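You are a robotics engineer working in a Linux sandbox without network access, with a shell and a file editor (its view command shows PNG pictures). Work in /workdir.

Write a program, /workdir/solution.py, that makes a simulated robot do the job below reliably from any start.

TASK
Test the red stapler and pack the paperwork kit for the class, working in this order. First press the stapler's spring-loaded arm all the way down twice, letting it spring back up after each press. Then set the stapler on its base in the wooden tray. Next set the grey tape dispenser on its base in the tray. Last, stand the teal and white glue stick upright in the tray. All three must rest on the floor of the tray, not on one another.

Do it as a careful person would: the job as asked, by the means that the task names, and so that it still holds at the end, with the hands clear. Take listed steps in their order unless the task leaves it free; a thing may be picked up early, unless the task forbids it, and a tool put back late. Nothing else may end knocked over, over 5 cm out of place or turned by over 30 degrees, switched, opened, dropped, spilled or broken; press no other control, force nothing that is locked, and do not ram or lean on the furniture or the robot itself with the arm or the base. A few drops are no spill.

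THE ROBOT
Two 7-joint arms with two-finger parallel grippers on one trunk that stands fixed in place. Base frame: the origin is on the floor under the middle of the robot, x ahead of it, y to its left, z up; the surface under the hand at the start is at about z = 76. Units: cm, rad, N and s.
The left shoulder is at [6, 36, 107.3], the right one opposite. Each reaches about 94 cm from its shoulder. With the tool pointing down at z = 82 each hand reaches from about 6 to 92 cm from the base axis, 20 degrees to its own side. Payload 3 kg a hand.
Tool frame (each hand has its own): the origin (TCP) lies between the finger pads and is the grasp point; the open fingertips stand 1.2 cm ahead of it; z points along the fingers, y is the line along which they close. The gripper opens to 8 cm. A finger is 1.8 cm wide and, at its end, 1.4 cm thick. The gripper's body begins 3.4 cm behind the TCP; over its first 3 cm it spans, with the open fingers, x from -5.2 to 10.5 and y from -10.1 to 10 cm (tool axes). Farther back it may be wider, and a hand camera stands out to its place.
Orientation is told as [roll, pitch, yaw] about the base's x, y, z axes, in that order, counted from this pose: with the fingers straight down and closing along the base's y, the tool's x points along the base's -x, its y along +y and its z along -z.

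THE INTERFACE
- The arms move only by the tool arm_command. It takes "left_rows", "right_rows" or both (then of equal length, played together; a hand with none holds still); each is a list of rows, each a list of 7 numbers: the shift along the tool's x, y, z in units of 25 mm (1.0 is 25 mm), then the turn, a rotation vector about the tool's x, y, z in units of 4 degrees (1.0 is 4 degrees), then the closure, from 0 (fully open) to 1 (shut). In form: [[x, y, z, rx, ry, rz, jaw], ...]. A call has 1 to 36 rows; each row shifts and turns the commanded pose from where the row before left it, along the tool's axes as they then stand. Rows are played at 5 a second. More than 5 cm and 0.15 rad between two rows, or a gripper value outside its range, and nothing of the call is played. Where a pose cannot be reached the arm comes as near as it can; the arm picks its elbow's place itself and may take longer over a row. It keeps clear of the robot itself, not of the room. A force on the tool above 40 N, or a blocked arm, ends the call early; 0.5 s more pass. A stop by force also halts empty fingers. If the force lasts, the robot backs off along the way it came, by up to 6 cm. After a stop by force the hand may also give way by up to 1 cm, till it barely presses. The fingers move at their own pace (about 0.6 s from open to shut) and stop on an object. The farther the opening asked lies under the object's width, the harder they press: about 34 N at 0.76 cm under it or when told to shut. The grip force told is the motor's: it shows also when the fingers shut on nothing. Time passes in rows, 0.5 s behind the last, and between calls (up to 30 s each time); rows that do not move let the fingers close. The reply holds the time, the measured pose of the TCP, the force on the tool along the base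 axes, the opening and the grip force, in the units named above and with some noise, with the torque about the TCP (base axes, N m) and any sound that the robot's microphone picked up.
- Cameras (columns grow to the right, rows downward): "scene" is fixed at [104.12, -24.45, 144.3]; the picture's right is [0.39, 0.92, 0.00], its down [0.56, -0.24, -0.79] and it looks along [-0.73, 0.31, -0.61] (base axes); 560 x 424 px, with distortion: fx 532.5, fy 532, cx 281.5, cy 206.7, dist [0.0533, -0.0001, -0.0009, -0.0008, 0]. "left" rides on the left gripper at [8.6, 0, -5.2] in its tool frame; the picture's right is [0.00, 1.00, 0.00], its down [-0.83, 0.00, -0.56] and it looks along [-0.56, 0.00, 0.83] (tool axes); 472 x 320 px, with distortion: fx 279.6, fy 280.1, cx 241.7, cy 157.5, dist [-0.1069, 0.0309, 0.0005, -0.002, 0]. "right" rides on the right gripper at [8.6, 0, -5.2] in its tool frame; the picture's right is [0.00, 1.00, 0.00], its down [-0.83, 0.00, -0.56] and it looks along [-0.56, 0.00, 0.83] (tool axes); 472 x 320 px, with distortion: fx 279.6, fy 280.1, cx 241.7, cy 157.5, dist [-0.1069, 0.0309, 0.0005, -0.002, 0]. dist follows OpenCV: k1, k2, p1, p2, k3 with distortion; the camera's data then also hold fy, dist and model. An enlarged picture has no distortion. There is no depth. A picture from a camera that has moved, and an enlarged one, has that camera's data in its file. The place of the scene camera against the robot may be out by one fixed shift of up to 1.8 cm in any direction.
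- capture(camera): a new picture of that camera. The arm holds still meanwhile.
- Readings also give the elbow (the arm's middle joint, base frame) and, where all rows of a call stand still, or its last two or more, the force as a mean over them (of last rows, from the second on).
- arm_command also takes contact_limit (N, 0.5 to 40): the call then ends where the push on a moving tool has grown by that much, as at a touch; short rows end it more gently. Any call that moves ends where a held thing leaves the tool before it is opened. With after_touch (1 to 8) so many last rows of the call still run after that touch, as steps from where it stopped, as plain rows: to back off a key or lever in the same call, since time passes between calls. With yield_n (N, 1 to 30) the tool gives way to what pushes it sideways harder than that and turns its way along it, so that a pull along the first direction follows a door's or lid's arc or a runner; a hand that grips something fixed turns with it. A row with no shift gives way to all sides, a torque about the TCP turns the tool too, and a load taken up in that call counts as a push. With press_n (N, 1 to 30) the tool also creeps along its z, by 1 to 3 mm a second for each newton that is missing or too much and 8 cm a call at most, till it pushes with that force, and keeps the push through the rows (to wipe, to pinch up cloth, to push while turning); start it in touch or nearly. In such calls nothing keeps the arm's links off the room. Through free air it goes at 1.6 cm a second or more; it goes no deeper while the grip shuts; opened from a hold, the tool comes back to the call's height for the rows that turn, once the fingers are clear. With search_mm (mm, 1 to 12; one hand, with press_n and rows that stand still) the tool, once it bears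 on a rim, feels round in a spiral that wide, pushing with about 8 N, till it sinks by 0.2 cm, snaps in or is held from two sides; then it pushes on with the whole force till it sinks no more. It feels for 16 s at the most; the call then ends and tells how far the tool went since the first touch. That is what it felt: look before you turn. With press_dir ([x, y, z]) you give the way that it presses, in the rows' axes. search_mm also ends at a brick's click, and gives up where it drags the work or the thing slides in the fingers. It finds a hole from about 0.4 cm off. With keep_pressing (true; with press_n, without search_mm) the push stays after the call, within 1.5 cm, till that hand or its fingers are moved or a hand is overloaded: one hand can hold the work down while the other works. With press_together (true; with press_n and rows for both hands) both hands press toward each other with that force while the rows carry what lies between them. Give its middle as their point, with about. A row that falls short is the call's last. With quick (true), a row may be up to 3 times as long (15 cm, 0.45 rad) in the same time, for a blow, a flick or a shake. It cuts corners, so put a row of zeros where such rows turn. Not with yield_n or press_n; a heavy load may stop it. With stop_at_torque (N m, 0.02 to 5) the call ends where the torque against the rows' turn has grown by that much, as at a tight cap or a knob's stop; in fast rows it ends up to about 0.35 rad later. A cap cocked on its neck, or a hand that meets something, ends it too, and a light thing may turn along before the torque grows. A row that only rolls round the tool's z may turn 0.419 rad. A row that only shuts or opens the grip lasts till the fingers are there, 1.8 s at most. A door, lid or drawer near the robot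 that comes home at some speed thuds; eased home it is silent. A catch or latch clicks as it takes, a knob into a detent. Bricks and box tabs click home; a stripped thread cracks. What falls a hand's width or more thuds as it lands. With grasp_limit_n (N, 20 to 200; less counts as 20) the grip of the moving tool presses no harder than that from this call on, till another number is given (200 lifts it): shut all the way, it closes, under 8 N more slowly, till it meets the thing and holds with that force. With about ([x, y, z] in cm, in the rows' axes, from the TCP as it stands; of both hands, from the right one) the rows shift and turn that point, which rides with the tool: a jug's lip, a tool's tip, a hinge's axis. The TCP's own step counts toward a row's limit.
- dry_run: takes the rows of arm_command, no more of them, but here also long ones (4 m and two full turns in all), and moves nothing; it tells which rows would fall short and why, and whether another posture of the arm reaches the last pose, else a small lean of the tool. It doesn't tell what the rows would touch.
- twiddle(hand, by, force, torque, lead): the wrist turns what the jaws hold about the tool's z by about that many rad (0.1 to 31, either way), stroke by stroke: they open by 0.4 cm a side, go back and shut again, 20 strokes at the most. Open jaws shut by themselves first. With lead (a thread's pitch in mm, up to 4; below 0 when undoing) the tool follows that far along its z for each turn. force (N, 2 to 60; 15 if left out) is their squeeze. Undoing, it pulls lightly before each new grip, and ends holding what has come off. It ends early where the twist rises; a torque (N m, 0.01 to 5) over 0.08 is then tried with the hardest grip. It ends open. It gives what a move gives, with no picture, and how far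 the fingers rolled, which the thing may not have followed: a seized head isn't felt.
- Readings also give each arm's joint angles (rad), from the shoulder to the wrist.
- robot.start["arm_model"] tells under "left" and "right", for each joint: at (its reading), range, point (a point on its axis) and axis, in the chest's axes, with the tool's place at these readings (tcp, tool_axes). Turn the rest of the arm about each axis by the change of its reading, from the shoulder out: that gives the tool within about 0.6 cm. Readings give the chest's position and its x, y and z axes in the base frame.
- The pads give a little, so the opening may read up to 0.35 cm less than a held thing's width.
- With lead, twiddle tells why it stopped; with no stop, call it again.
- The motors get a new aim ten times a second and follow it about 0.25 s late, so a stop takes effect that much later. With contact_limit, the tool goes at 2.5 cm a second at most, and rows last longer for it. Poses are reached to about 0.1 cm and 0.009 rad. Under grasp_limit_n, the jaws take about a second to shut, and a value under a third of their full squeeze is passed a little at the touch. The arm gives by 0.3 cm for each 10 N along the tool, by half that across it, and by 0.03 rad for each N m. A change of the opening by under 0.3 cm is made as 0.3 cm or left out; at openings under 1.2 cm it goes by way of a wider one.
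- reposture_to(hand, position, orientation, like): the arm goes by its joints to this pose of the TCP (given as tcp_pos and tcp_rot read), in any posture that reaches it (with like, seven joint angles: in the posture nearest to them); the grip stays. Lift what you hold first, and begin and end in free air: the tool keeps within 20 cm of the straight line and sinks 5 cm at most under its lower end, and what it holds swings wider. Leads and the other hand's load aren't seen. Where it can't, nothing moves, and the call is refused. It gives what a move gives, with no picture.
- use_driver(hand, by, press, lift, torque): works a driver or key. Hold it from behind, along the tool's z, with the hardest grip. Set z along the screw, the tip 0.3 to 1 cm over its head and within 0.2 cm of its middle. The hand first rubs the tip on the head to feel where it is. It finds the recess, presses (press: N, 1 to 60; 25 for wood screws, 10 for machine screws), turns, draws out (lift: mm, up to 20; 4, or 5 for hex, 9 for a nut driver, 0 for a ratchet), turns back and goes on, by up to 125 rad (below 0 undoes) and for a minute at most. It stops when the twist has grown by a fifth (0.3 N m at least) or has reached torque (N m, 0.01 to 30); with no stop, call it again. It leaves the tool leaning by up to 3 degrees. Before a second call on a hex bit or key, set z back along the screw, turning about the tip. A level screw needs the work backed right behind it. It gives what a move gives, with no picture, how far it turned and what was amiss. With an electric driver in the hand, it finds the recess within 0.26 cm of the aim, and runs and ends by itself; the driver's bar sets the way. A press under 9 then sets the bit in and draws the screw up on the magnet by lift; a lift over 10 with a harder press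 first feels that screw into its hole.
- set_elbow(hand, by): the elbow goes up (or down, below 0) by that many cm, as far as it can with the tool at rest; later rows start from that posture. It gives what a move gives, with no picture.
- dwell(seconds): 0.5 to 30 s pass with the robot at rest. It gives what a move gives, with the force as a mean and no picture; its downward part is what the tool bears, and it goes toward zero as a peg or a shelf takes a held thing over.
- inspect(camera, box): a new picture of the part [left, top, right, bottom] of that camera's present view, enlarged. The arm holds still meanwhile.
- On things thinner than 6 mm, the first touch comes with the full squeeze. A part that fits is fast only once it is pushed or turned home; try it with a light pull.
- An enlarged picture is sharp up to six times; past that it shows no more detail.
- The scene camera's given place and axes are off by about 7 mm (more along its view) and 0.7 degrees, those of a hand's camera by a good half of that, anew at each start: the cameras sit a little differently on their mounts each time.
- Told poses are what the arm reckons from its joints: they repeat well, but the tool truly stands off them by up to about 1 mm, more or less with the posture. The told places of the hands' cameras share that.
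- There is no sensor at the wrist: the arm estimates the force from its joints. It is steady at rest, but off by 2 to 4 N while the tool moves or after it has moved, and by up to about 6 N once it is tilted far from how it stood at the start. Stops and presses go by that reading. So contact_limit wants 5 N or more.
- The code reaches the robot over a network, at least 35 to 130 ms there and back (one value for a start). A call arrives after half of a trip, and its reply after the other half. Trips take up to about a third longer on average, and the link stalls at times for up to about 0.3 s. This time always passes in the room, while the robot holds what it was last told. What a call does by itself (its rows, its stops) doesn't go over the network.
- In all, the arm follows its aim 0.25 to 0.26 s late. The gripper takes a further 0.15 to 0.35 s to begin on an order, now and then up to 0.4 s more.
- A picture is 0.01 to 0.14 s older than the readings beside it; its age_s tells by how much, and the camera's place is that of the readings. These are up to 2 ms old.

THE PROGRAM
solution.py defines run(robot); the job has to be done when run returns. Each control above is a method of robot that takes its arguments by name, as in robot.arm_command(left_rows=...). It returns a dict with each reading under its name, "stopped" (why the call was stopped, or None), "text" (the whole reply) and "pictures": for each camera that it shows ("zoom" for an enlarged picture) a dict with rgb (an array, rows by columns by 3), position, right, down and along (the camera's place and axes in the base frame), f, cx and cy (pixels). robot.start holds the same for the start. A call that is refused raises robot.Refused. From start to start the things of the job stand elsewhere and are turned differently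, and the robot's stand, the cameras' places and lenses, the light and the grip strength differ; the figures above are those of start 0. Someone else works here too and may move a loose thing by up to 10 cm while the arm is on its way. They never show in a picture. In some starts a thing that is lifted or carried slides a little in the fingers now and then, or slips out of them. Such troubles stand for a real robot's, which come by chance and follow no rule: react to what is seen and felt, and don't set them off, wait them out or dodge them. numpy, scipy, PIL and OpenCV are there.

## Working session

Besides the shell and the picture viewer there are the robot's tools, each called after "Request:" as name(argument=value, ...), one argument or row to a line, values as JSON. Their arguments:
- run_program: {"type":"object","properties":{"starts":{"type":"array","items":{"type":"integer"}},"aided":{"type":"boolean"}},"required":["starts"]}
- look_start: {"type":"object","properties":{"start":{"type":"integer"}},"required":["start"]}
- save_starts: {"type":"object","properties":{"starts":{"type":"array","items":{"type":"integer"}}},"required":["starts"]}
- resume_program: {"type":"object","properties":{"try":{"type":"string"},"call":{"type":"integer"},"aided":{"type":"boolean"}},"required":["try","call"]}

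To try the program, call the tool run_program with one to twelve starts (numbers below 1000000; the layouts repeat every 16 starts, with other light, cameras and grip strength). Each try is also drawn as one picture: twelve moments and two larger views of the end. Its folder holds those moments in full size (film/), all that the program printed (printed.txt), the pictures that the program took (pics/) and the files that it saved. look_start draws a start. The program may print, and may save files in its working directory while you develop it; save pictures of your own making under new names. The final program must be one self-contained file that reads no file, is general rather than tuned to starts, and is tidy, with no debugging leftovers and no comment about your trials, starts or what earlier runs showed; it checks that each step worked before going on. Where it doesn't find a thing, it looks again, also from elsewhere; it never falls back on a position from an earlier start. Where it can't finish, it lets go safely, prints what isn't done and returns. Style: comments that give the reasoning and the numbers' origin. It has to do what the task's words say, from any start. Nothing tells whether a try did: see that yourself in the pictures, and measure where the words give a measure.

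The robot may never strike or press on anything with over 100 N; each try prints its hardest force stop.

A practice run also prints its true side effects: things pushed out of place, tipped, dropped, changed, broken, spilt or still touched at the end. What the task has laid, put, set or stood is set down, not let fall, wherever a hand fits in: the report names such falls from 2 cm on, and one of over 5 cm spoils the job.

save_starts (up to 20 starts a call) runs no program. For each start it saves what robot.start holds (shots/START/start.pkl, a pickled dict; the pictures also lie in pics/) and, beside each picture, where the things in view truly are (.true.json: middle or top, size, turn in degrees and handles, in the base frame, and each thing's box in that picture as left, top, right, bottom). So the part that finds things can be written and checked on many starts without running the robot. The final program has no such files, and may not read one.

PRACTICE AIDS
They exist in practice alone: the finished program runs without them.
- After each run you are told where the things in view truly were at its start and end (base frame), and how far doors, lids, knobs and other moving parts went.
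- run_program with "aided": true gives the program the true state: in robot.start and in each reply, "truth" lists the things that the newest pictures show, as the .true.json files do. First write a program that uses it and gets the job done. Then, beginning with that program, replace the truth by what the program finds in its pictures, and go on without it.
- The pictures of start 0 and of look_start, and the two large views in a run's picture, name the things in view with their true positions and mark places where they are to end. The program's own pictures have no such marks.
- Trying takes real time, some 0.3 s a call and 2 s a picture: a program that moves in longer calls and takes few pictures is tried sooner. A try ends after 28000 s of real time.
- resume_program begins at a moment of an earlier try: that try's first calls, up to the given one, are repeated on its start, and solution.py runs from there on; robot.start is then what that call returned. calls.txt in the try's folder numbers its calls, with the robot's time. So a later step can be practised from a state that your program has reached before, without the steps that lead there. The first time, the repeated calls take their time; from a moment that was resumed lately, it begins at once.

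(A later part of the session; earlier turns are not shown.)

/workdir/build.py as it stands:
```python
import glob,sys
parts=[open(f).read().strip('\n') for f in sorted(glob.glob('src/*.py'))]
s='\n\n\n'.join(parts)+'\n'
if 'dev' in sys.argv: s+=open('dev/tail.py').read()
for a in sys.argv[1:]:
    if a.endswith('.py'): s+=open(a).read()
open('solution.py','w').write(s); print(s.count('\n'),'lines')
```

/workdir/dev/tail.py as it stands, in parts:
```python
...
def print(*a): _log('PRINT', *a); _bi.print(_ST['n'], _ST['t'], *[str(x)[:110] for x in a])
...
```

Request:
run_program(
  starts=[100,101,102,103,104,105,106,107,108,109,110,111],
  aided=false,
)

```text
start 100: the program ran to its end; ended at 138 s after 108 calls; force stops 0; side effects: none; picture: runs/012_start100/film.png
truly, at the start (base frame, cm): stapler arm middle [59.4, 35.9, 80.1], turned to -0.0 degrees (shut 0.0, open 9.0); stapler middle [59.3, 35.8, 77.6], turned 23.0 degrees; tray top [51.3, 0.4, 76.6], turned -94.0 degrees; tape dispenser middle [51.9, -29.9, 79.6], turned 89.0 degrees; glue stick middle [66.4, 20.0, 80.8], turned -2.0 degrees; wooden project tray middle [51.3, 0.4, 77.4], turned -94.0 degrees; bead jar lid middle [74.0, 55.0, 84.4], turned -90.0 degrees; bead jar middle [74.0, 55.0, 80.4], turned -90.0 degrees
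truly, at the end (base frame, cm): stapler arm middle [46.3, -2.3, 80.7], turned to -0.0 degrees (shut 0.0, open 9.0); stapler middle [46.3, -2.2, 78.2], turned -95.0 degrees; tray top [51.3, 0.4, 76.6], turned -94.0 degrees; tape dispenser middle [55.0, -2.7, 80.2], turned 86.0 degrees; glue stick middle [49.7, 8.7, 81.4], turned 0.0 degrees; bead jar middle [74.0, 55.0, 80.4], turned -90.0 degrees
truly, parts that move: stapler arm turns from 0 (shut) to 9 (open) degrees: -0 at the start, -0 to 9 on the way, -0 at the end; flip lid turns from 0 (shut) to 140 (open) degrees: -0 at the start, -0 to -0 on the way, -0 at the end; flip lid turns from 0 (shut) to 140 (open) degrees: -0 at the start, -0 to -0 on the way, -0 at the end; flip lid turns from 0 (shut) to 140 (open) degrees: -0 at the start, -0 to -0 on the way, -0 at the end; flip lid turns from 0 (shut) to 140 (open) degrees: -0 at the start, -0 to -0 on the way, -0 at the end; flip lid turns from 0 (shut) to 140 (open) degrees: -0 at the start, -0 to -0 on the way, -0 at the end
Done: the stapler is tested and the kit is packed.

start 101: the program ran to its end; ended at 164 s after 132 calls; force stops 1, the hardest at 40 N; side effects: none; picture: runs/012_start101/film.png
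truly, at the start (base frame, cm): stapler arm middle [47.8, 28.5, 80.1], turned to -0.0 degrees (shut 0.0, open 9.0); stapler middle [47.9, 28.4, 77.6], turned 133.0 degrees; tray top [50.2, 6.3, 76.6], turned 106.0 degrees; tape dispenser middle [50.2, -19.1, 79.6], turned -108.0 degrees; glue stick middle [65.9, 6.2, 80.8], turned 76.0 degrees; braided zip pull middle [72.4, -10.1, 76.4], turned 8.0 degrees; braided zip pull middle [72.4, -4.9, 76.4], turned -6.0 degrees; flip lid middle [81.8, -4.9, 80.9], turned to -0.0 degrees (shut 0.0, open 140.0); flip lid middle [83.2, -4.8, 80.9], turned to -0.0 degrees (shut 0.0, open 140.0); flip lid middle [84.5, -4.6, 80.9], turned to -0.0 degrees (shut 0.0, open 140.0); pale pink bead box middle [81.8, -5.0, 78.4], turned -85.0 degrees; flip lid middle [85.8, -4.7, 80.9], turned to -0.0 degrees (shut 0.0, open 140.0); silver bead box middle [83.2, -5.0, 78.4], turned -87.0 degrees; peach bead box middle [84.5, -4.8, 78.4], turned -85.0 degrees; pale pink bead box middle [85.9, -4.8, 78.4], turned -86.0 degrees; receipt pad middle [74.0, -30.0, 76.4], turned -90.0 degrees
truly, at the end (base frame, cm): stapler arm middle [54.2, 10.2, 80.7], turned to -0.0 degrees (shut 0.0, open 9.0); stapler middle [54.2, 10.1, 78.2], turned 106.0 degrees; tray top [50.2, 6.3, 76.6], turned 106.0 degrees; tape dispenser middle [45.7, 8.0, 80.2], turned -74.0 degrees; glue stick middle [54.4, -1.2, 81.4], turned 38.0 degrees
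truly, parts that move: stapler arm turns from 0 (shut) to 9 (open) degrees: -0 at the start, -0 to 9 on the way, -0 at the end; flip lid turns from 0 (shut) to 140 (open) degrees: -0 at the start, -0 to -0 on the way, -0 at the end; flip lid turns from 0 (shut) to 140 (open) degrees: -0 at the start, -0 to -0 on the way, -0 at the end; flip lid turns from 0 (shut) to 140 (open) degrees: -0 at the start, -0 to -0 on the way, -0 at the end; flip lid turns from 0 (shut) to 140 (open) degrees: -0 at the start, -0 to -0 on the way, -0 at the end; flip lid turns from 0 (shut) to 140 (open) degrees: -0 at the start, -0 to -0 on the way, -0 at the end
Setback: the stapler's arm was not felt to reach its stop
Done: the stapler is tested and the kit is packed.

start 102: the program ran to its end; ended at 309 s after 240 calls; force stops 0; side effects: none; picture: runs/012_start102/film.png
truly, at the start (base frame, cm): stapler arm middle [57.0, 32.3, 80.1], turned to -0.0 degrees (shut 0.0, open 9.0); stapler middle [56.9, 32.4, 77.6], turned -31.0 degrees; tray top [55.0, -1.9, 76.6], turned 154.0 degrees; tape dispenser middle [51.1, -32.4, 79.6], turned -163.0 degrees; glue stick middle [76.8, 3.1, 80.8], turned 106.0 degrees; bead jar lid middle [74.0, 55.0, 84.4], turned -90.0 degrees; wooden project tray middle [55.0, -1.9, 77.4], turned 154.0 degrees; braided zip pull middle [77.4, -15.1, 76.4], turned 8.0 degrees; bead jar middle [74.0, 55.0, 80.4], turned -90.0 degrees; pattern handout middle [87.8, 35.4, 76.0], its own corners [[74.1, 47.3, 76.0], [72.0, 26.4, 76.0], [101.6, 23.6, 76.5], [103.6, 44.5, 76.0]], 100% lying open; braided zip pull middle [77.4, -9.9, 76.4], turned -6.0 degrees; pattern handout middle [89.5, 22.7, 76.0], its own corners [[73.8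, 31.9, 76.0], [75.6, 11.0, 76.3], [105.2, 13.4, 76.0], [103.4, 34.3, 76.0]], 100% lying open; receipt pad middle [79.0, -35.0, 76.4], turned -90.0 degrees; flip lid middle [86.8, -9.9, 80.9], turned to -0.0 degrees (shut 0.0, open 140.0); flip lid middle [88.2, -9.8, 80.9], turned to -0.0 degrees (shut 0.0, open 140.0)
truly, at the end (base frame, cm): stapler arm middle [60.0, 1.1, 80.7], turned to -0.0 degrees (shut 0.0, open 9.0); stapler middle [59.9, 1.1, 78.2], turned -26.0 degrees; tray top [55.0, -1.9, 76.6], turned 154.0 degrees; tape dispenser middle [55.8, -6.5, 80.2], turned 154.0 degrees; glue stick middle [49.5, 5.1, 81.4], turned 115.0 degrees
truly, parts that move: stapler arm turns from 0 (shut) to 9 (open) degrees: -0 at the start, -0 to 9 on the way, -0 at the end; flip lid turns from 0 (shut) to 140 (open) degrees: -0 at the start, -0 to -0 on the way, -0 at the end; flip lid turns from 0 (shut) to 140 (open) degrees: -0 at the start, -0 to -0 on the way, -0 at the end; flip lid turns from 0 (shut) to 140 (open) degrees: -0 at the start, -0 to -0 on the way, -0 at the end; flip lid turns from 0 (shut) to 140 (open) degrees: -0 at the start, -0 to -0 on the way, -0 at the end; flip lid turns from 0 (shut) to 140 (open) degrees: -0 at the start, -0 to -0 on the way, -0 at the end
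Setback: stopped in row 5 (left hand): the held thing left the tool; the commanded pose is now the measured one
Setback: stopped in row 5 (left hand): the held thing left the tool; the commanded pose is now the measured one
Setback: stopped in row 1 (left hand): the held thing left the tool; the commanded pose is now the measured one
Setback: stopped in row 5 (right hand): the held thing left the tool; the commanded pose is now the measured one
Done: the stapler is tested and the kit is packed.

start 103: the program ran to its end; ended at 143 s after 108 calls; force stops 0; side effects: none; picture: runs/012_start103/film.png
truly, at the start (base frame, cm): stapler arm middle [53.5, 29.8, 80.1], turned to -0.0 degrees (shut 0.0, open 9.0); stapler middle [53.4, 29.9, 77.6], turned -62.0 degrees; tray top [53.7, 4.0, 76.6], turned 25.0 degrees; tape dispenser middle [44.9, -43.6, 79.7], turned -124.0 degrees; glue stick middle [61.7, -21.0, 80.8], turned 76.0 degrees; braided zip pull middle [72.4, -20.1, 76.4], turned 8.0 degrees; braided zip pull middle [72.4, -14.9, 76.4], turned -6.0 degrees; wooden project tray middle [53.7, 4.0, 77.4], turned 25.0 degrees; bead jar lid middle [69.0, 50.0, 84.4], turned -90.0 degrees; flip lid middle [81.8, -14.9, 80.9], turned to -0.0 degrees (shut 0.0, open 140.0); receipt pad middle [74.0, -40.0, 76.4], turned -90.0 degrees; flip lid middle [83.2, -14.8, 80.9], turned to -0.0 degrees (shut 0.0, open 140.0); pale pink bead box middle [81.8, -15.0, 78.4], turned -85.0 degrees; flip lid middle [84.5, -14.6, 80.9], turned to -0.0 degrees (shut 0.0, open 140.0); silver bead box middle [83.2, -15.0, 78.4], turned -87.0 degrees; bead jar middle [69.0, 50.0, 80.4], turned -90.0 degrees
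truly, at the end (base frame, cm): stapler arm middle [54.0, 9.5, 80.7], turned to -0.0 degrees (shut 0.0, open 9.0); stapler middle [54.1, 9.5, 78.2], turned -155.0 degrees; tray top [53.7, 4.0, 76.6], turned 25.0 degrees; tape dispenser middle [57.6, 1.8, 80.2], turned -155.0 degrees; glue stick middle [47.6, -3.2, 81.4], turned 77.0 degrees; receipt pad middle [74.0, -40.0, 76.4], turned -90.0 degrees
truly, parts that move: stapler arm turns from 0 (shut) to 9 (open) degrees: -0 at the start, -0 to 9 on the way, -0 at the end; flip lid turns from 0 (shut) to 140 (open) degrees: -0 at the start, -0 to -0 on the way, -0 at the end; flip lid turns from 0 (shut) to 140 (open) degrees: -0 at the start, -0 to -0 on the way, -0 at the end; flip lid turns from 0 (shut) to 140 (open) degrees: -0 at the start, -0 to -0 on the way, -0 at the end; flip lid turns from 0 (shut) to 140 (open) degrees: -0 at the start, -0 to -0 on the way, -0 at the end
Done: the stapler is tested and the kit is packed.

start 104: the program ran to its end; ended at 145 s after 106 calls; force stops 0; side effects: none; picture: runs/012_start104/film.png
truly, at the start (base frame, cm): stapler arm middle [50.9, 32.5, 80.1], turned to -0.0 degrees (shut 0.0, open 9.0); stapler middle [50.9, 32.4, 77.6], turned 77.0 degrees; tray top [59.0, 5.0, 76.6], turned 90.0 degrees; tape dispenser middle [53.6, -23.0, 79.6], turned 103.0 degrees; glue stick middle [82.8, 1.5, 80.8], turned -75.0 degrees; bead jar lid middle [74.0, 60.0, 84.4], turned -90.0 degrees; bead jar middle [74.0, 60.0, 80.4], turned -90.0 degrees; braided zip pull middle [77.4, -10.1, 76.4], turned 8.0 degrees; receipt pad middle [79.0, -30.0, 76.4], turned -90.0 degrees; braided zip pull middle [77.4, -4.9, 76.4], turned -6.0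 degrees; pattern handout middle [87.8, 40.4, 76.0], its own corners [[74.1, 52.3, 76.0], [72.0, 31.4, 76.0], [101.6, 28.6, 76.5], [103.6, 49.5, 76.0]], 100% lying open; wooden project tray middle [59.0, 5.0, 77.4], turned 90.0 degrees; flip lid middle [86.8, -4.9, 80.9], turned to -0.0 degrees (shut 0.0, open 140.0); bead jar middle [74.0, 69.0, 80.4], turned -90.0 degrees; pattern handout middle [89.5, 27.7, 76.0], its own corners [[73.8, 36.9, 76.0], [75.6, 16.0, 76.3], [105.2, 18.4, 76.0], [103.4, 39.3, 76.0]], 100% lying open; flip lid middle [88.2, -4.8, 80.9], turned to -0.0 degrees (shut 0.0, open 140.0)
truly, at the end (base frame, cm): stapler arm middle [63.7, 2.1, 80.7], turned to -0.0 degrees (shut 0.0, open 9.0); stapler middle [63.7, 2.0, 78.2], turned 90.0 degrees; tray top [59.0, 5.0, 76.6], turned 90.0 degrees; tape dispenser middle [55.3, 2.8, 80.2], turned 90.0 degrees; glue stick middle [63.0, 13.7, 81.4], turned -168.0 degrees
truly, parts that move: stapler arm turns from 0 (shut) to 9 (open) degrees: -0 at the start, -0 to 9 on the way, -0 at the end; flip lid turns from 0 (shut) to 140 (open) degrees: -0 at the start, -0 to -0 on the way, -0 at the end; flip lid turns from 0 (shut) to 140 (open) degrees: -0 at the start, -0 to -0 on the way, -0 at the end; flip lid turns from 0 (shut) to 140 (open) degrees: -0 at the start, -0 to -0 on the way, -0 at the end; flip lid turns from 0 (shut) to 140 (open) degrees: -0 at the start, -0 to -0 on the way, -0 at the end
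Done: the stapler is tested and the kit is packed.

start 105: the program ran to its end; ended at 235 s after 190 calls; force stops 0; side effects: none; picture: runs/012_start105/film.png
truly, at the start (base frame, cm): stapler arm middle [54.6, 26.8, 80.1], turned to -0.0 degrees (shut 0.0, open 9.0); stapler middle [54.5, 26.9, 77.6], turned -66.0 degrees; tray top [59.6, 3.1, 76.6], turned -93.0 degrees; tape dispenser middle [55.2, -35.4, 79.6], turned -140.0 degrees; glue stick middle [69.0, 18.8, 80.8], turned 103.0 degrees; wooden project tray middle [59.6, 3.1, 77.4], turned -93.0 degrees; braided zip pull middle [77.4, -15.1, 76.4], turned 8.0 degrees; braided zip pull middle [77.4, -9.9, 76.4], turned -6.0 degrees; bead jar lid middle [74.0, 55.0, 84.4], turned -90.0 degrees; flip lid middle [86.8, -9.9, 80.9], turned to -0.0 degrees (shut 0.0, open 140.0); flip lid middle [88.2, -9.8, 80.9], turned to -0.0 degrees (shut 0.0, open 140.0); pale pink bead box middle [86.8, -10.0, 78.4], turned -85.0 degrees; bead jar middle [74.0, 55.0, 80.4], turned -90.0 degrees; flip lid middle [89.5, -9.6, 80.9], turned to -0.0 degrees (shut 0.0, open 140.0); receipt pad middle [79.0, -35.0, 76.4], turned -90.0 degrees; silver bead box middle [88.2, -10.0, 78.4], turned -87.0 degrees
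truly, at the end (base frame, cm): stapler arm middle [54.7, 0.4, 80.7], turned to -0.0 degrees (shut 0.0, open 9.0); stapler middle [54.7, 0.5, 78.2], turned -92.0 degrees; tray top [59.6, 3.0, 76.6], turned -93.0 degrees; tape dispenser middle [63.4, 0.0, 80.2], turned -93.0 degrees; glue stick middle [58.2, 11.4, 81.4], turned 101.0 degrees
truly, parts that move: stapler arm turns from 0 (shut) to 9 (open) degrees: -0 at the start, -0 to 9 on the way, -0 at the end; flip lid turns from 0 (shut) to 140 (open) degrees: -0 at the start, -0 to -0 on the way, -0 at the end; flip lid turns from 0 (shut) to 140 (open) degrees: -0 at the start, -0 to -0 on the way, -0 at the end; flip lid turns from 0 (shut) to 140 (open) degrees: -0 at the start, -0 to -0 on the way, -0 at the end; flip lid turns from 0 (shut) to 140 (open) degrees: -0 at the start, -0 to -0 on the way, -0 at the end; flip lid turns from 0 (shut) to 140 (open) degrees: -0 at the start, -0 to -0 on the way, -0 at the end
Setback: the stapler met something on its way down
Setback: stopped in row 7 (right hand): the held thing left the tool; the commanded pose is now the measured one
Done: the stapler is tested and the kit is packed.

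start 106: the program ran to its end; ended at 137 s after 106 calls; force stops 0; side effects: none; picture: runs/012_start106/film.png
truly, at the start (base frame, cm): stapler arm middle [46.0, 39.7, 80.1], turned to -0.0 degrees (shut 0.0, open 9.0); stapler middle [46.1, 39.7, 77.6], turned 173.0 degrees; tray top [53.4, 19.7, 76.6], turned 5.0 degrees; tape dispenser middle [54.1, -25.7, 79.6], turned 73.0 degrees; glue stick middle [67.0, 1.1, 80.8], turned 128.0 degrees; braided zip pull middle [72.4, -10.1, 76.4], turned 8.0 degrees; braided zip pull middle [72.4, -4.9, 76.4], turned -6.0 degrees; bead jar lid middle [69.0, 60.0, 84.4], turned -90.0 degrees; wooden project tray middle [53.4, 19.7, 77.4], turned 5.0 degrees; flip lid middle [81.8, -4.9, 80.9], turned to -0.0 degrees (shut 0.0, open 140.0); bead jar middle [69.0, 60.0, 80.4], turned -90.0 degrees; flip lid middle [83.2, -4.8, 80.9], turned to -0.0 degrees (shut 0.0, open 140.0); pale pink bead box middle [81.8, -5.0, 78.4], turned -85.0 degrees; flip lid middle [84.5, -4.6, 80.9], turned to -0.0 degrees (shut 0.0, open 140.0); receipt pad middle [74.0, -30.0, 76.4], turned -90.0 degrees; bead jar lid middle [69.0, 69.0, 84.4], turned -90.0 degrees
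truly, at the end (base frame, cm): stapler arm middle [50.3, 24.3, 80.7], turned to -0.0 degrees (shut 0.0, open 9.0); stapler middle [50.4, 24.3, 78.2], turned -175.0 degrees; tape dispenser middle [50.8, 15.8, 80.2], turned 5.0 degrees; glue stick middle [61.8, 18.4, 81.4], turned 167.0 degrees; wooden project tray middle [53.4, 19.7, 77.4], turned 5.0 degrees
truly, parts that move: stapler arm turns from 0 (shut) to 9 (open) degrees: -0 at the start, -0 to 9 on the way, -0 at the end; flip lid turns from 0 (shut) to 140 (open) degrees: -0 at the start, -0 to -0 on the way, -0 at the end; flip lid turns from 0 (shut) to 140 (open) degrees: -0 at the start, -0 to -0 on the way, -0 at the end; flip lid turns from 0 (shut) to 140 (open) degrees: -0 at the start, -0 to -0 on the way, -0 at the end; flip lid turns from 0 (shut) to 140 (open) degrees: -0 at the start, -0 to -0 on the way, -0 at the end; flip lid turns from 0 (shut) to 140 (open) degrees: -0 at the start, -0 to -0 on the way, -0 at the end
Done: the stapler is tested and the kit is packed.

start 107: the program ran to its end; ended at 145 s after 106 calls; force stops 0; side effects: none; picture: runs/012_start107/film.png
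truly, at the start (base frame, cm): stapler arm middle [67.8, 38.8, 80.1], turned to -0.0 degrees (shut 0.0, open 9.0); stapler middle [67.8, 38.9, 77.6], turned -98.0 degrees; tray top [56.0, 6.4, 76.6], turned 62.0 degrees; tape dispenser middle [50.5, -22.6, 79.6], turned 59.0 degrees; glue stick middle [75.1, 4.6, 80.8], turned -172.0 degrees; braided zip pull middle [77.4, -10.1, 76.4], turned 8.0 degrees; braided zip pull middle [77.4, -4.9, 76.4], turned -6.0 degrees; flip lid middle [86.8, -4.9, 80.9], turned to -0.0 degrees (shut 0.0, open 140.0); flip lid middle [88.2, -4.8, 80.9], turned to -0.0 degrees (shut 0.0, open 140.0); receipt pad middle [79.0, -30.0, 76.4], turned -90.0 degrees; pale pink bead box middle [86.8, -5.0, 78.4], turned -85.0 degrees; flip lid middle [89.5, -4.6, 80.9], turned to -0.0 degrees (shut 0.0, open 140.0); silver bead box middle [88.2, -5.0, 78.4], turned -87.0 degrees; flip lid middle [90.8, -4.7, 80.9], turned to -0.0 degrees (shut 0.0, open 140.0); peach bead box middle [89.5, -4.8, 78.4], turned -85.0 degrees; pale pink bead box middle [90.9, -4.8, 78.4], turned -86.0 degrees
truly, at the end (base frame, cm): stapler arm middle [50.5, 6.3, 80.7], turned to -0.0 degrees (shut 0.0, open 9.0); stapler middle [50.6, 6.4, 78.2], turned -118.0 degrees; tray top [56.0, 6.4, 76.6], turned 62.0 degrees; tape dispenser middle [58.2, 2.5, 80.2], turned 63.0 degrees; glue stick middle [63.6, 12.0, 81.4], turned 161.0 degrees; bead jar lid middle [74.0, 60.0, 84.4], turned -90.0 degrees; bead jar middle [74.0, 60.0, 80.4], turned -90.0 degrees; bead jar middle [74.0, 69.0, 80.4], turned -90.0 degrees
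truly, parts that move: stapler arm turns from 0 (shut) to 9 (open) degrees: -0 at the start, -0 to 9 on the way, -0 at the end; flip lid turns from 0 (shut) to 140 (open) degrees: -0 at the start, -0 to -0 on the way, -0 at the end; flip lid turns from 0 (shut) to 140 (open) degrees: -0 at the start, -0 to -0 on the way, -0 at the end; flip lid turns from 0 (shut) to 140 (open) degrees: -0 at the start, -0 to -0 on the way, -0 at the end; flip lid turns from 0 (shut) to 140 (open) degrees: -0 at the start, -0 to -0 on the way, -0 at the end; flip lid turns from 0 (shut) to 140 (open) degrees: -0 at the start, -0 to -0 on the way, -0 at the end
Done: the stapler is tested and the kit is packed.

start 108: the program ran to its end; ended at 133 s after 108 calls; force stops 0; side effects: none; picture: runs/012_start108/film.png
truly, at the start (base frame, cm): stapler arm middle [55.4, 24.3, 80.1], turned to -0.0 degrees (shut 0.0, open 9.0); stapler middle [55.3, 24.3, 77.6], turned -6.0 degrees; tray top [50.9, 4.3, 76.6], turned -97.0 degrees; tape dispenser middle [57.4, -31.8, 79.6], turned 179.0 degrees; glue stick middle [70.7, 13.0, 80.8], turned 62.0 degrees; braided zip pull middle [72.4, -10.1, 76.4], turned 8.0 degrees; braided zip pull middle [72.4, -4.9, 76.4], turned -6.0 degrees; receipt pad middle [74.0, -30.0, 76.4], turned -90.0 degrees; wooden project tray middle [50.9, 4.3, 77.4], turned -97.0 degrees; flip lid middle [81.8, -4.9, 80.9], turned to -0.0 degrees (shut 0.0, open 140.0); flip lid middle [83.2, -4.8, 80.9], turned to -0.0 degrees (shut 0.0, open 140.0); pale pink bead box middle [81.8, -5.0, 78.4], turned -85.0 degrees; flip lid middle [84.5, -4.6, 80.9], turned to -0.0 degrees (shut 0.0, open 140.0); silver bead box middle [83.2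, -5.0, 78.4], turned -87.0 degrees; flip lid middle [85.8, -4.7, 80.9], turned to -0.0 degrees (shut 0.0, open 140.0); peach bead box middle [84.5, -4.8, 78.4], turned -85.0 degrees
truly, at the end (base frame, cm): stapler arm middle [45.9, 2.0, 80.7], turned to -0.0 degrees (shut 0.0, open 9.0); stapler middle [45.9, 2.2, 78.2], turned -97.0 degrees; tray top [50.9, 4.3, 76.6], turned -97.0 degrees; tape dispenser middle [54.3, 1.4, 80.2], turned -96.0 degrees; glue stick middle [48.0, 13.2, 81.4], turned 53.0 degrees; bead jar lid middle [69.0, 60.0, 84.4], turned -90.0 degrees; bead jar middle [69.0, 60.0, 80.4], turned -90.0 degrees
truly, parts that move: stapler arm turns from 0 (shut) to 9 (open) degrees: -0 at the start, -0 to 9 on the way, -0 at the end; flip lid turns from 0 (shut) to 140 (open) degrees: -0 at the start, -0 to -0 on the way, -0 at the end; flip lid turns from 0 (shut) to 140 (open) degrees: -0 at the start, -0 to -0 on the way, -0 at the end; flip lid turns from 0 (shut) to 140 (open) degrees: -0 at the start, -0 to -0 on the way, -0 at the end; flip lid turns from 0 (shut) to 140 (open) degrees: -0 at the start, -0 to -0 on the way, -0 at the end; flip lid turns from 0 (shut) to 140 (open) degrees: -0 at the start, -0 to -0 on the way, -0 at the end
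Done: the stapler is tested and the kit is packed.

start 109: the program ran to its end; ended at 158 s after 138 calls; force stops 1, the hardest at 40 N; side effects: none; picture: runs/012_start109/film.png
truly, at the start (base frame, cm): stapler arm middle [55.0, 31.0, 80.1], turned to -0.0 degrees (shut 0.0, open 9.0); stapler middle [54.9, 31.0, 77.6], turned -13.0 degrees; tray top [53.2, 12.0, 76.6], turned 9.0 degrees; tape dispenser middle [60.7, -17.1, 79.6], turned -174.0 degrees; glue stick middle [81.3, -2.2, 80.8], turned -29.0 degrees; wooden project tray middle [53.2, 12.0, 77.4], turned 9.0 degrees; bead jar lid middle [74.0, 55.0, 84.4], turned -90.0 degrees; bead jar middle [74.0, 55.0, 80.4], turned -90.0 degrees; braided zip pull middle [77.4, -9.9, 76.4], turned -6.0 degrees; braided zip pull middle [77.4, -15.1, 76.4], turned 8.0 degrees; bead jar lid middle [74.0, 64.0, 84.4], turned -90.0 degrees; flip lid middle [86.8, -9.9, 80.9], turned to -0.0 degrees (shut 0.0, open 140.0); flip lid middle [88.2, -9.8, 80.9], turned to -0.0 degrees (shut 0.0, open 140.0); bead jar middle [74.0, 64.0, 80.4], turned -90.0 degrees; pattern handout middle [87.8, 35.4, 76.0], its own corners [[74.1, 47.3, 76.0], [72.0, 26.4, 76.0], [101.6, 23.6, 76.5], [103.6, 44.5, 76.0]], 100% lying open; pale pink bead box middle [86.8, -10.0, 78.4], turned -85.0 degrees
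truly, at the end (base frame, cm): stapler arm middle [49.5, 16.8, 80.7], turned to -0.0 degrees (shut 0.0, open 9.0); stapler middle [49.4, 16.8, 78.2], turned 9.0 degrees; tray top [53.2, 12.0, 76.6], turned 9.0 degrees; tape dispenser middle [51.3, 8.0, 80.2], turned -172.0 degrees; glue stick middle [61.4, 11.0, 81.4], turned -18.0 degrees
truly, parts that move: stapler arm turns from 0 (shut) to 9 (open) degrees: -0 at the start, -0 to 9 on the way, -0 at the end; flip lid turns from 0 (shut) to 140 (open) degrees: -0 at the start, -0 to -0 on the way, -0 at the end; flip lid turns from 0 (shut) to 140 (open) degrees: -0 at the start, -0 to -0 on the way, -0 at the end; flip lid turns from 0 (shut) to 140 (open) degrees: -0 at the start, -0 to -0 on the way, -0 at the end; flip lid turns from 0 (shut) to 140 (open) degrees: -0 at the start, -0 to -0 on the way, -0 at the end; flip lid turns from 0 (shut) to 140 (open) degrees: -0 at the start, -0 to -0 on the way, -0 at the end
Setback: the stapler's arm was not felt to reach its stop
Done: the stapler is tested and the kit is packed.

start 110: the program ran to its end; ended at 178 s after 138 calls; force stops 0; side effects: none; picture: runs/012_start110/film.png
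truly, at the start (base frame, cm): stapler arm middle [49.5, 30.7, 80.1], turned to -0.0 degrees (shut 0.0, open 9.0); stapler middle [49.6, 30.7, 77.6], turned 162.0 degrees; tray top [53.7, 7.2, 76.6], turned -177.0 degrees; tape dispenser middle [62.6, -28.4, 79.6], turned -94.0 degrees; glue stick middle [84.5, 3.9, 80.8], turned -142.0 degrees; braided zip pull middle [77.4, -15.1, 76.4], turned 8.0 degrees; braided zip pull middle [77.4, -9.9, 76.4], turned -6.0 degrees; wooden project tray middle [53.7, 7.2, 77.4], turned -177.0 degrees; flip lid middle [86.8, -9.9, 80.9], turned to -0.0 degrees (shut 0.0, open 140.0); flip lid middle [88.2, -9.8, 80.9], turned to -0.0 degrees (shut 0.0, open 140.0); flip lid middle [89.5, -9.6, 80.9], turned to -0.0 degrees (shut 0.0, open 140.0); pale pink bead box middle [86.8, -10.0, 78.4], turned -85.0 degrees; flip lid middle [90.8, -9.7, 80.9], turned to -0.0 degrees (shut 0.0, open 140.0); silver bead box middle [88.2, -10.0, 78.4], turned -87.0 degrees; pale pink bead box middle [90.9, -9.8, 78.4], turned -86.0 degrees; receipt pad middle [79.0, -35.0, 76.4], turned -90.0 degrees
truly, at the end (base frame, cm): stapler arm middle [56.2, 12.3, 80.7], turned to -0.0 degrees (shut 0.0, open 9.0); stapler middle [56.4, 12.3, 78.2], turned -178.0 degrees; tray top [53.7, 7.2, 76.6], turned -177.0 degrees; tape dispenser middle [56.7, 3.7, 80.2], turned -178.0 degrees; glue stick middle [45.1, 8.8, 81.4], turned -115.0 degrees
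truly, parts that move: stapler arm turns from 0 (shut) to 9 (open) degrees: -0 at the start, -0 to 9 on the way, -0 at the end; flip lid turns from 0 (shut) to 140 (open) degrees: -0 at the start, -0 to -0 on the way, -0 at the end; flip lid turns from 0 (shut) to 140 (open) degrees: -0 at the start, -0 to -0 on the way, -0 at the end; flip lid turns from 0 (shut) to 140 (open) degrees: -0 at the start, -0 to -0 on the way, -0 at the end; flip lid turns from 0 (shut) to 140 (open) degrees: -0 at the start, -0 to -0 on the way, -0 at the end
Setback: the tape dispenser is not where it was
Done: the stapler is tested and the kit is packed.

start 111: the program ran to its end; ended at 172 s after 135 calls; force stops 1, the hardest at 40 N; side effects: none; picture: runs/012_start111/film.png
truly, at the start (base frame, cm): stapler arm middle [58.8, 25.9, 80.1], turned to -0.0 degrees (shut 0.0, open 9.0); stapler middle [58.7, 25.9, 77.6], turned 6.0 degrees; tray top [58.8, 2.5, 76.6], turned -105.0 degrees; tape dispenser middle [51.2, -29.8, 79.6], turned 59.0 degrees; glue stick middle [65.2, -19.5, 80.8], turned 11.0 degrees; wooden project tray middle [58.8, 2.5, 77.4], turned -105.0 degrees; braided zip pull middle [77.4, -14.9, 76.4], turned -6.0 degrees; braided zip pull middle [77.4, -20.1, 76.4], turned 8.0 degrees; bead jar lid middle [74.0, 50.0, 84.4], turned -90.0 degrees; flip lid middle [86.8, -14.9, 80.9], turned to -0.0 degrees (shut 0.0, open 140.0); flip lid middle [88.2, -14.8, 80.9], turned to -0.0 degrees (shut 0.0, open 140.0); pale pink bead box middle [86.8, -15.0, 78.4], turned -85.0 degrees; bead jar middle [74.0, 50.0, 80.4], turned -90.0 degrees; flip lid middle [89.5, -14.6, 80.9], turned to -0.0 degrees (shut 0.0, open 140.0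); silver bead box middle [88.2, -15.0, 78.4], turned -87.0 degrees; receipt pad middle [79.0, -40.0, 76.4], turned -90.0 degrees
truly, at the end (base frame, cm): stapler arm middle [54.8, 6.2, 80.7], turned to -0.0 degrees (shut 0.0, open 9.0); stapler middle [54.8, 6.3, 78.2], turned -105.0 degrees; tray top [58.8, 2.5, 76.6], turned -105.0 degrees; tape dispenser middle [63.3, 4.5, 80.2], turned 76.0 degrees; glue stick middle [55.1, -5.0, 81.4], turned -1.0 degrees
truly, parts that move: stapler arm turns from 0 (shut) to 9 (open) degrees: -0 at the start, -0 to 9 on the way, -0 at the end; flip lid turns from 0 (shut) to 140 (open) degrees: -0 at the start, -0 to -0 on the way, -0 at the end; flip lid turns from 0 (shut) to 140 (open) degrees: -0 at the start, -0 to -0 on the way, -0 at the end; flip lid turns from 0 (shut) to 140 (open) degrees: -0 at the start, -0 to -0 on the way, -0 at the end; flip lid turns from 0 (shut) to 140 (open) degrees: -0 at the start, -0 to -0 on the way, -0 at the end; flip lid turns from 0 (shut) to 140 (open) degrees: -0 at the start, -0 to -0 on the way, -0 at the end
Setback: the stapler's arm was not felt to reach its stop
Done: the stapler is tested and the kit is packed.
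```

```bash
cd /workdir && ls runs/012_start101; sed -n 1,30p runs/012_start101/calls.txt | cut -c1-260; cat runs/012_start101/printed.txt
```

```text
calls.txt
film
film.png
pics
printed.txt
solution.py
1 2.3 s arm_command
2 2.4 s capture
3 2.5 s capture
4 6.0 s arm_command
5 6.0 s capture
6 6.1 s capture
7 10.7 s arm_command
8 10.8 s capture
9 10.8 s capture
10 14.7 s arm_command
11 14.7 s dry_run
12 18.7 s arm_command
13 18.8 s capture
14 20.8 s arm_command
15 23.1 s arm_command
16 23.3 s capture
17 26.1 s arm_command
18 27.7 s arm_command
19 28.5 s arm_command
20 29.7 s arm_command
21 29.7 s capture
22 31.0 s arm_command
23 32.6 s arm_command
24 32.6 s capture
25 35.0 s arm_command
26 36.2 s arm_command
27 37.7 s arm_command
28 37.8 s dry_run
29 40.6 s arm_command
30 40.6 s capture
Setback: the stapler's arm was not felt to reach its stop
Done: the stapler is tested and the kit is packed.
```

```bash
cd /workdir && grep -h -E "pressed" runs/00[789]_*/trace.txt runs/01[01]_*/trace.txt | awk '{printf "%s %s %s %s %s | ", $4, $5,$6,$7,$8} NR%2==0 {print ""}' | cut -c1-140
```

```text
-0.060000000000002274 [-2.9, -2.3, 12.7]  | -0.05000000000001137 [-4.7, -1.8, 16.7]  | 
-0.04000000000000625 [-3.7, 3.9, 14.9]  | -0.010000000000005116 [-3.1, 3.8, 14.8]  | 
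-0.060000000000002274 [-1.2, 3.5, 17.8]  | -0.05000000000001137 [-0.4, 3.0, 16.8]  | 
-0.009999999999990905 [0.2, 2.4, 13.3]  | -0.009999999999990905 [0.1, 3.3, 12.6]  | 
-0.05000000000001137 [-7.4, -1.9, 13.9]  | -0.05000000000001137 [-7.0, -1.5, 15.3]  | 
-0.049999999999954525 [-2.3, -3.0, 16.2]  | -0.01999999999995339 [-1.9, -2.6, 16.6]  | 
-0.020000000000010232 [-4.2, -0.7, 14.0]  | 0.009999999999990905 [-5.3, -1.6, 14.4]  | 
-0.030000000000001137 [1.0, -1.1, 16.4]  | 0.0 [-0.7, 0.2, 15.4]  | 
-0.01999999999999602 [-2.9, 4.6, 13.1]  | -0.03999999999999204 [-3.9, 4.7, 14.4]  | 
-0.05000000000001137 [-6.7, 1.8, 13.4]  | -0.05000000000001137 [-6.1, 1.8, 14.8]  | 
-0.04000000000000625 [-8.5, 2.7, 19.0]  | -0.05000000000001137 [-6.9, 1.8, 14.0]  | 
-0.04000000000000625 [-0.7, -1.1, 14.3]  | -0.04000000000000625 [2.7, -1.1, 14.2]  | 
-0.04000000000000625 [-7.8, -0.1, 15.9]  | -0.07000000000000739 [-7.2, 0.7, 13.8]  | 
-0.04000000000000625 [-2.1, -4.2, 13.2]  | -0.030000000000001137 [-3.5, -4.0, 14.1]  | 
-0.030000000000001137 [-6.8, -2.0, 15.4]  | -0.05000000000001137 [-5.7, 0.1, 14.0]  | 
-0.049999999999954525 [0.8, -1.7, 16.1]  | -0.01999999999995339 [-0.8, -1.1, 15.6]  | 
-0.020000000000010232 [-8.1, 2.6, 15.3]  | -0.010000000000005116 [-6.5, 0.5, 14.0]  | 
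-0.01999999999999602 [-6.0, 3.3, 15.2]  | -0.029999999999986926 [-4.7, 0.1, 13.6]  | 
0.009999999999990905 [-4.1, 3.9, 15.0]  | 0.009999999999990905 [-4.8, 3.3, 15.5]  | 
-0.05000000000001137 [-6.0, 0.8, 15.1]  | -0.060000000000002274 [-7.3, 1.7, 15.1]  | 
-0.04000000000000625 [-7.9, 1.9, 15.7]  | -0.060000000000002274 [-8.4, 2.3, 17.0]  | 
-0.05000000000001137 [-7.6, 0.7, 16.3]  | -0.09000000000000341 [-8.6, 1.4, 17.0]  | 
-0.029999999999986926 [-6.6, 3.6, 14.9]  | 1.4210854715202004e-14 [-6.5, 2.1, 16.0]  | 
-0.060000000000002274 [-6.2, -1.6, 13.2]  | -0.020000000000010232 [-7.7, -0.5, 14.6]  | 
-0.04000000000000625 [-9.7, -0.5, 16.5]  | -0.05000000000001137 [-9.8, -1.6, 15.2]  | 
-0.07000000000000739 [-8.3, 0.1, 15.4]  | -0.0800000000000125 [-7.7, 0.4, 16.7]  | 
-0.010000000000005116 [-7.9, 2.4, 16.7]  | -0.020000000000010232 [-7.8, 0.1, 15.3]  | 
-0.009999999999990905 [-5.4, 1.4, 13.7]  | -0.01999999999999602 [-4.4, -0.3, 13.8]  | 
-0.020000000000010232 [-8.4, 3.7, 13.1]  | 0.0 [-5.6, 2.5, 14.2]  | 
```

```bash
cd /workdir && python3 build.py dev
```

```text
1322 lines
```

Request:
run_program(
  starts=[101,109,111,105],
  aided=true,
)

```text
start 101: the program ran to its end; ended at 135 s after 105 calls; force stops 0; side effects: none; picture: runs/013_start101/film.png
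truly, at the start (base frame, cm): stapler arm middle [47.8, 28.5, 80.1], turned to -0.0 degrees (shut 0.0, open 9.0); stapler middle [47.9, 28.4, 77.6], turned 133.0 degrees; tray top [50.2, 6.3, 76.6], turned 106.0 degrees; tape dispenser middle [50.2, -19.1, 79.6], turned -108.0 degrees; glue stick middle [65.9, 6.2, 80.8], turned 76.0 degrees; braided zip pull middle [72.4, -10.1, 76.4], turned 8.0 degrees; braided zip pull middle [72.4, -4.9, 76.4], turned -6.0 degrees; flip lid middle [81.8, -4.9, 80.9], turned to -0.0 degrees (shut 0.0, open 140.0); flip lid middle [83.2, -4.8, 80.9], turned to -0.0 degrees (shut 0.0, open 140.0); flip lid middle [84.5, -4.6, 80.9], turned to -0.0 degrees (shut 0.0, open 140.0); pale pink bead box middle [81.8, -5.0, 78.4], turned -85.0 degrees; flip lid middle [85.8, -4.7, 80.9], turned to -0.0 degrees (shut 0.0, open 140.0); silver bead box middle [83.2, -5.0, 78.4], turned -87.0 degrees; peach bead box middle [84.5, -4.8, 78.4], turned -85.0 degrees; pale pink bead box middle [85.9, -4.8, 78.4], turned -86.0 degrees; receipt pad middle [74.0, -30.0, 76.4], turned -90.0 degrees
truly, at the end (base frame, cm): stapler arm middle [53.9, 10.4, 80.7], turned to -0.0 degrees (shut 0.0, open 9.0); stapler middle [53.9, 10.3, 78.2], turned 107.0 degrees; tray top [50.2, 6.3, 76.6], turned 106.0 degrees; tape dispenser middle [45.9, 7.8, 80.2], turned -74.0 degrees; glue stick middle [56.4, -0.5, 81.4], turned 63.0 degrees
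truly, parts that move: stapler arm turns from 0 (shut) to 9 (open) degrees: -0 at the start, -0 to 9 on the way, -0 at the end; flip lid turns from 0 (shut) to 140 (open) degrees: -0 at the start, -0 to -0 on the way, -0 at the end; flip lid turns from 0 (shut) to 140 (open) degrees: -0 at the start, -0 to -0 on the way, -0 at the end; flip lid turns from 0 (shut) to 140 (open) degrees: -0 at the start, -0 to -0 on the way, -0 at the end; flip lid turns from 0 (shut) to 140 (open) degrees: -0 at the start, -0 to -0 on the way, -0 at the end; flip lid turns from 0 (shut) to 140 (open) degrees: -0 at the start, -0 to -0 on the way, -0 at the end
105 135.1 Done: the stapler is tested and the kit is packed.

start 109: the program ran to its end; ended at 192 s after 161 calls; force stops 0; side effects: none; picture: runs/013_start109/film.png
truly, at the start (base frame, cm): stapler arm middle [55.0, 31.0, 80.1], turned to -0.0 degrees (shut 0.0, open 9.0); stapler middle [54.9, 31.0, 77.6], turned -13.0 degrees; tray top [53.2, 12.0, 76.6], turned 9.0 degrees; tape dispenser middle [60.7, -17.1, 79.6], turned -174.0 degrees; glue stick middle [81.3, -2.2, 80.8], turned -29.0 degrees; wooden project tray middle [53.2, 12.0, 77.4], turned 9.0 degrees; bead jar lid middle [74.0, 55.0, 84.4], turned -90.0 degrees; bead jar middle [74.0, 55.0, 80.4], turned -90.0 degrees; braided zip pull middle [77.4, -9.9, 76.4], turned -6.0 degrees; braided zip pull middle [77.4, -15.1, 76.4], turned 8.0 degrees; bead jar lid middle [74.0, 64.0, 84.4], turned -90.0 degrees; flip lid middle [86.8, -9.9, 80.9], turned to -0.0 degrees (shut 0.0, open 140.0); flip lid middle [88.2, -9.8, 80.9], turned to -0.0 degrees (shut 0.0, open 140.0); bead jar middle [74.0, 64.0, 80.4], turned -90.0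 degrees; pattern handout middle [87.8, 35.4, 76.0], its own corners [[74.1, 47.3, 76.0], [72.0, 26.4, 76.0], [101.6, 23.6, 76.5], [103.6, 44.5, 76.0]], 100% lying open; pale pink bead box middle [86.8, -10.0, 78.4], turned -85.0 degrees
truly, at the end (base frame, cm): stapler arm middle [50.2, 16.3, 80.7], turned to -0.0 degrees (shut 0.0, open 9.0); stapler middle [50.1, 16.2, 78.2], turned 9.0 degrees; tray top [53.2, 12.0, 76.6], turned 8.0 degrees; tape dispenser middle [51.3, 7.9, 80.2], turned -172.0 degrees; glue stick middle [61.6, 11.3, 81.4], turned -24.0 degrees
truly, parts that move: stapler arm turns from 0 (shut) to 9 (open) degrees: -0 at the start, -0 to 9 on the way, -0 at the end; flip lid turns from 0 (shut) to 140 (open) degrees: -0 at the start, -0 to -0 on the way, -0 at the end; flip lid turns from 0 (shut) to 140 (open) degrees: -0 at the start, -0 to -0 on the way, -0 at the end; flip lid turns from 0 (shut) to 140 (open) degrees: -0 at the start, -0 to -0 on the way, -0 at the end; flip lid turns from 0 (shut) to 140 (open) degrees: -0 at the start, -0 to -0 on the way, -0 at the end; flip lid turns from 0 (shut) to 140 (open) degrees: -0 at the start, -0 to -0 on the way, -0 at the end
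39 45.5 Setback: stopped in row 5 (left hand): the held thing left the tool; the commanded pose is now the measured on
161 192.1 Done: the stapler is tested and the kit is packed.

start 111: the program ran to its end; ended at 146 s after 107 calls; force stops 0; side effects: none; picture: runs/013_start111/film.png
truly, at the start (base frame, cm): stapler arm middle [58.8, 25.9, 80.1], turned to -0.0 degrees (shut 0.0, open 9.0); stapler middle [58.7, 25.9, 77.6], turned 6.0 degrees; tray top [58.8, 2.5, 76.6], turned -105.0 degrees; tape dispenser middle [51.2, -29.8, 79.6], turned 59.0 degrees; glue stick middle [65.2, -19.5, 80.8], turned 11.0 degrees; wooden project tray middle [58.8, 2.5, 77.4], turned -105.0 degrees; braided zip pull middle [77.4, -14.9, 76.4], turned -6.0 degrees; braided zip pull middle [77.4, -20.1, 76.4], turned 8.0 degrees; bead jar lid middle [74.0, 50.0, 84.4], turned -90.0 degrees; flip lid middle [86.8, -14.9, 80.9], turned to -0.0 degrees (shut 0.0, open 140.0); flip lid middle [88.2, -14.8, 80.9], turned to -0.0 degrees (shut 0.0, open 140.0); pale pink bead box middle [86.8, -15.0, 78.4], turned -85.0 degrees; bead jar middle [74.0, 50.0, 80.4], turned -90.0 degrees; flip lid middle [89.5, -14.6, 80.9], turned to -0.0 degrees (shut 0.0, open 140.0); silver bead box middle [88.2, -15.0, 78.4], turned -87.0 degrees; receipt pad middle [79.0, -40.0, 76.4], turned -90.0 degrees
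truly, at the end (base frame, cm): stapler arm middle [54.8, 6.4, 80.7], turned to -0.0 degrees (shut 0.0, open 9.0); stapler middle [54.9, 6.5, 78.2], turned -105.0 degrees; tray top [58.8, 2.5, 76.6], turned -105.0 degrees; tape dispenser middle [63.2, 4.4, 80.2], turned 75.0 degrees; glue stick middle [55.0, -4.9, 81.4], turned -1.0 degrees
truly, parts that move: stapler arm turns from 0 (shut) to 9 (open) degrees: -0 at the start, -0 to 9 on the way, -0 at the end; flip lid turns from 0 (shut) to 140 (open) degrees: -0 at the start, -0 to -0 on the way, -0 at the end; flip lid turns from 0 (shut) to 140 (open) degrees: -0 at the start, -0 to -0 on the way, -0 at the end; flip lid turns from 0 (shut) to 140 (open) degrees: -0 at the start, -0 to -0 on the way, -0 at the end; flip lid turns from 0 (shut) to 140 (open) degrees: -0 at the start, -0 to -0 on the way, -0 at the end; flip lid turns from 0 (shut) to 140 (open) degrees: -0 at the start, -0 to -0 on the way, -0 at the end
107 145.7 Done: the stapler is tested and the kit is packed.

start 105: the program ran to its end; ended at 166 s after 138 calls; force stops 0; side effects: none; picture: runs/013_start105/film.png
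truly, at the start (base frame, cm): stapler arm middle [54.6, 26.8, 80.1], turned to -0.0 degrees (shut 0.0, open 9.0); stapler middle [54.5, 26.9, 77.6], turned -66.0 degrees; tray top [59.6, 3.1, 76.6], turned -93.0 degrees; tape dispenser middle [55.2, -35.4, 79.6], turned -140.0 degrees; glue stick middle [69.0, 18.8, 80.8], turned 103.0 degrees; wooden project tray middle [59.6, 3.1, 77.4], turned -93.0 degrees; braided zip pull middle [77.4, -15.1, 76.4], turned 8.0 degrees; braided zip pull middle [77.4, -9.9, 76.4], turned -6.0 degrees; bead jar lid middle [74.0, 55.0, 84.4], turned -90.0 degrees; flip lid middle [86.8, -9.9, 80.9], turned to -0.0 degrees (shut 0.0, open 140.0); flip lid middle [88.2, -9.8, 80.9], turned to -0.0 degrees (shut 0.0, open 140.0); pale pink bead box middle [86.8, -10.0, 78.4], turned -85.0 degrees; bead jar middle [74.0, 55.0, 80.4], turned -90.0 degrees; flip lid middle [89.5, -9.6, 80.9], turned to -0.0 degrees (shut 0.0, open 140.0); receipt pad middle [79.0, -35.0, 76.4], turned -90.0 degrees; silver bead box middle [88.2, -10.0, 78.4], turned -87.0 degrees
truly, at the end (base frame, cm): stapler arm middle [54.7, 0.5, 80.7], turned to -0.0 degrees (shut 0.0, open 9.0); stapler middle [54.7, 0.6, 78.2], turned -93.0 degrees; tray top [59.6, 3.1, 76.6], turned -93.0 degrees; tape dispenser middle [63.2, 0.4, 80.2], turned -93.0 degrees; glue stick middle [56.1, 11.5, 81.4], turned 100.0 degrees
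truly, parts that move: stapler arm turns from 0 (shut) to 9 (open) degrees: -0 at the start, -0 to 9 on the way, -0 at the end; flip lid turns from 0 (shut) to 140 (open) degrees: -0 at the start, -0 to -0 on the way, -0 at the end; flip lid turns from 0 (shut) to 140 (open) degrees: -0 at the start, -0 to -0 on the way, -0 at the end; flip lid turns from 0 (shut) to 140 (open) degrees: -0 at the start, -0 to -0 on the way, -0 at the end; flip lid turns from 0 (shut) to 140 (open) degrees: -0 at the start, -0 to -0 on the way, -0 at the end; flip lid turns from 0 (shut) to 140 (open) degrees: -0 at the start, -0 to -0 on the way, -0 at the end
40 48.5 Setback: stopped in row 5 (left hand): the held thing left the tool; the commanded pose is now the measured on
138 166.2 Done: the stapler is tested and the kit is packed.
```

```bash
cd /workdir && for s in 101 109 111; do echo $s; sed -n 12,30p runs/012_start$s/calls.txt | tr '\n' ';'; echo; done; for s in 101 109 111; do sed -n 12,27p runs/013_start$s/calls.txt | tr '\n' ';'; echo; done; ls runs/012_start101/pics | head -30; ls runs/012_start101/film
```

```text
101
12 18.7 s arm_command;13 18.8 s capture;14 20.8 s arm_command;15 23.1 s arm_command;16 23.3 s capture;17 26.1 s arm_command;18 27.7 s arm_command;19 28.5 s arm_command;20 29.7 s arm_command;21 29.7 s capture;22 31.0 s arm_command;23 32.6 s arm_command;24 32.6 s capture;25 35.0 s arm_command;26 36.2 s arm_command;27 37.7 s arm_command;28 37.8 s dry_run;29 40.6 s arm_command;30 40.6 s capture;
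109
12 16.0 s arm_command;13 16.0 s capture;14 17.1 s arm_command;15 18.6 s arm_command;16 18.7 s capture;17 20.9 s arm_command;18 22.1 s arm_command;19 23.9 s arm_command;20 24.0 s dry_run;21 25.9 s arm_command;22 26.0 s capture;23 26.0 s dry_run;24 28.2 s arm_command;25 28.2 s capture;26 28.3 s dry_run;27 30.4 s arm_command;28 30.5 s capture;29 31.6 s arm_command;30 31.6 s dry_run;
111
12 18.2 s arm_command;13 18.4 s capture;14 19.5 s arm_command;15 21.1 s arm_command;16 21.2 s capture;17 23.6 s arm_command;18 24.8 s arm_command;19 26.4 s arm_command;20 26.5 s dry_run;21 27.9 s arm_command;22 28.0 s capture;23 28.2 s dry_run;24 30.4 s arm_command;25 30.5 s capture;26 30.7 s dry_run;27 32.9 s arm_command;28 33.0 s capture;29 34.2 s arm_command;30 34.3 s dry_run;
12 17.3 s arm_command;13 17.4 s capture;14 18.8 s arm_command;15 20.4 s arm_command;16 20.5 s capture;17 23.4 s arm_command;18 24.9 s arm_command;19 25.7 s arm_command;20 26.9 s arm_command;21 27.0 s capture;22 28.2 s arm_command;23 29.8 s arm_command;24 29.9 s capture;25 32.7 s arm_command;26 34.1 s arm_command;27 35.7 s arm_command;
12 16.6 s arm_command;13 16.6 s capture;14 17.7 s arm_command;15 19.2 s arm_command;16 19.3 s capture;17 22.1 s arm_command;18 23.6 s arm_command;19 24.4 s arm_command;20 25.3 s arm_command;21 25.4 s capture;22 26.4 s arm_command;23 28.0 s arm_command;24 28.0 s capture;25 30.8 s arm_command;26 32.4 s arm_command;27 33.1 s arm_command;
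12 18.5 s arm_command;13 18.6 s capture;14 19.7 s arm_command;15 21.3 s arm_command;16 21.4 s capture;17 24.4 s arm_command;18 25.8 s arm_command;19 27.4 s arm_command;20 28.3 s arm_command;21 29.4 s arm_command;22 29.5 s capture;23 30.6 s arm_command;24 32.2 s arm_command;25 32.4 s capture;26 35.2 s arm_command;27 36.9 s arm_command;
000_left.json
000_left.png
000_right.json
000_right.png
000_scene.json
000_scene.png
002_left.json
002_left.png
003_right.json
003_right.png
006_left.json
006_left.png
007_right.json
007_right.png
009_left.json
009_left.png
010_right.json
010_right.png
015_left.json
015_left.png
019_left.json
019_left.png
025_left.json
025_left.png
029_left.json
029_left.png
036_left.json
036_left.png
040_left.json
040_left.png
00_0s.png
01_15s.png
02_33s.png
03_43s.png
04_55s.png
05_70s.png
06_82s.png
07_100s.png
08_116s.png
09_132s.png
10_155s.png
11_164s.png
```

```bash
cd /workdir && cat > solution.py <<'E'
def run(robot):
    print(robot.start['text'][:1500])
    t = robot.start.get('truth')
    if isinstance(t, dict): t = t.get('things', t)
    print([x for x in t or [] if x['name'].startswith('stapler')])
E
```

```text
(no output)
```

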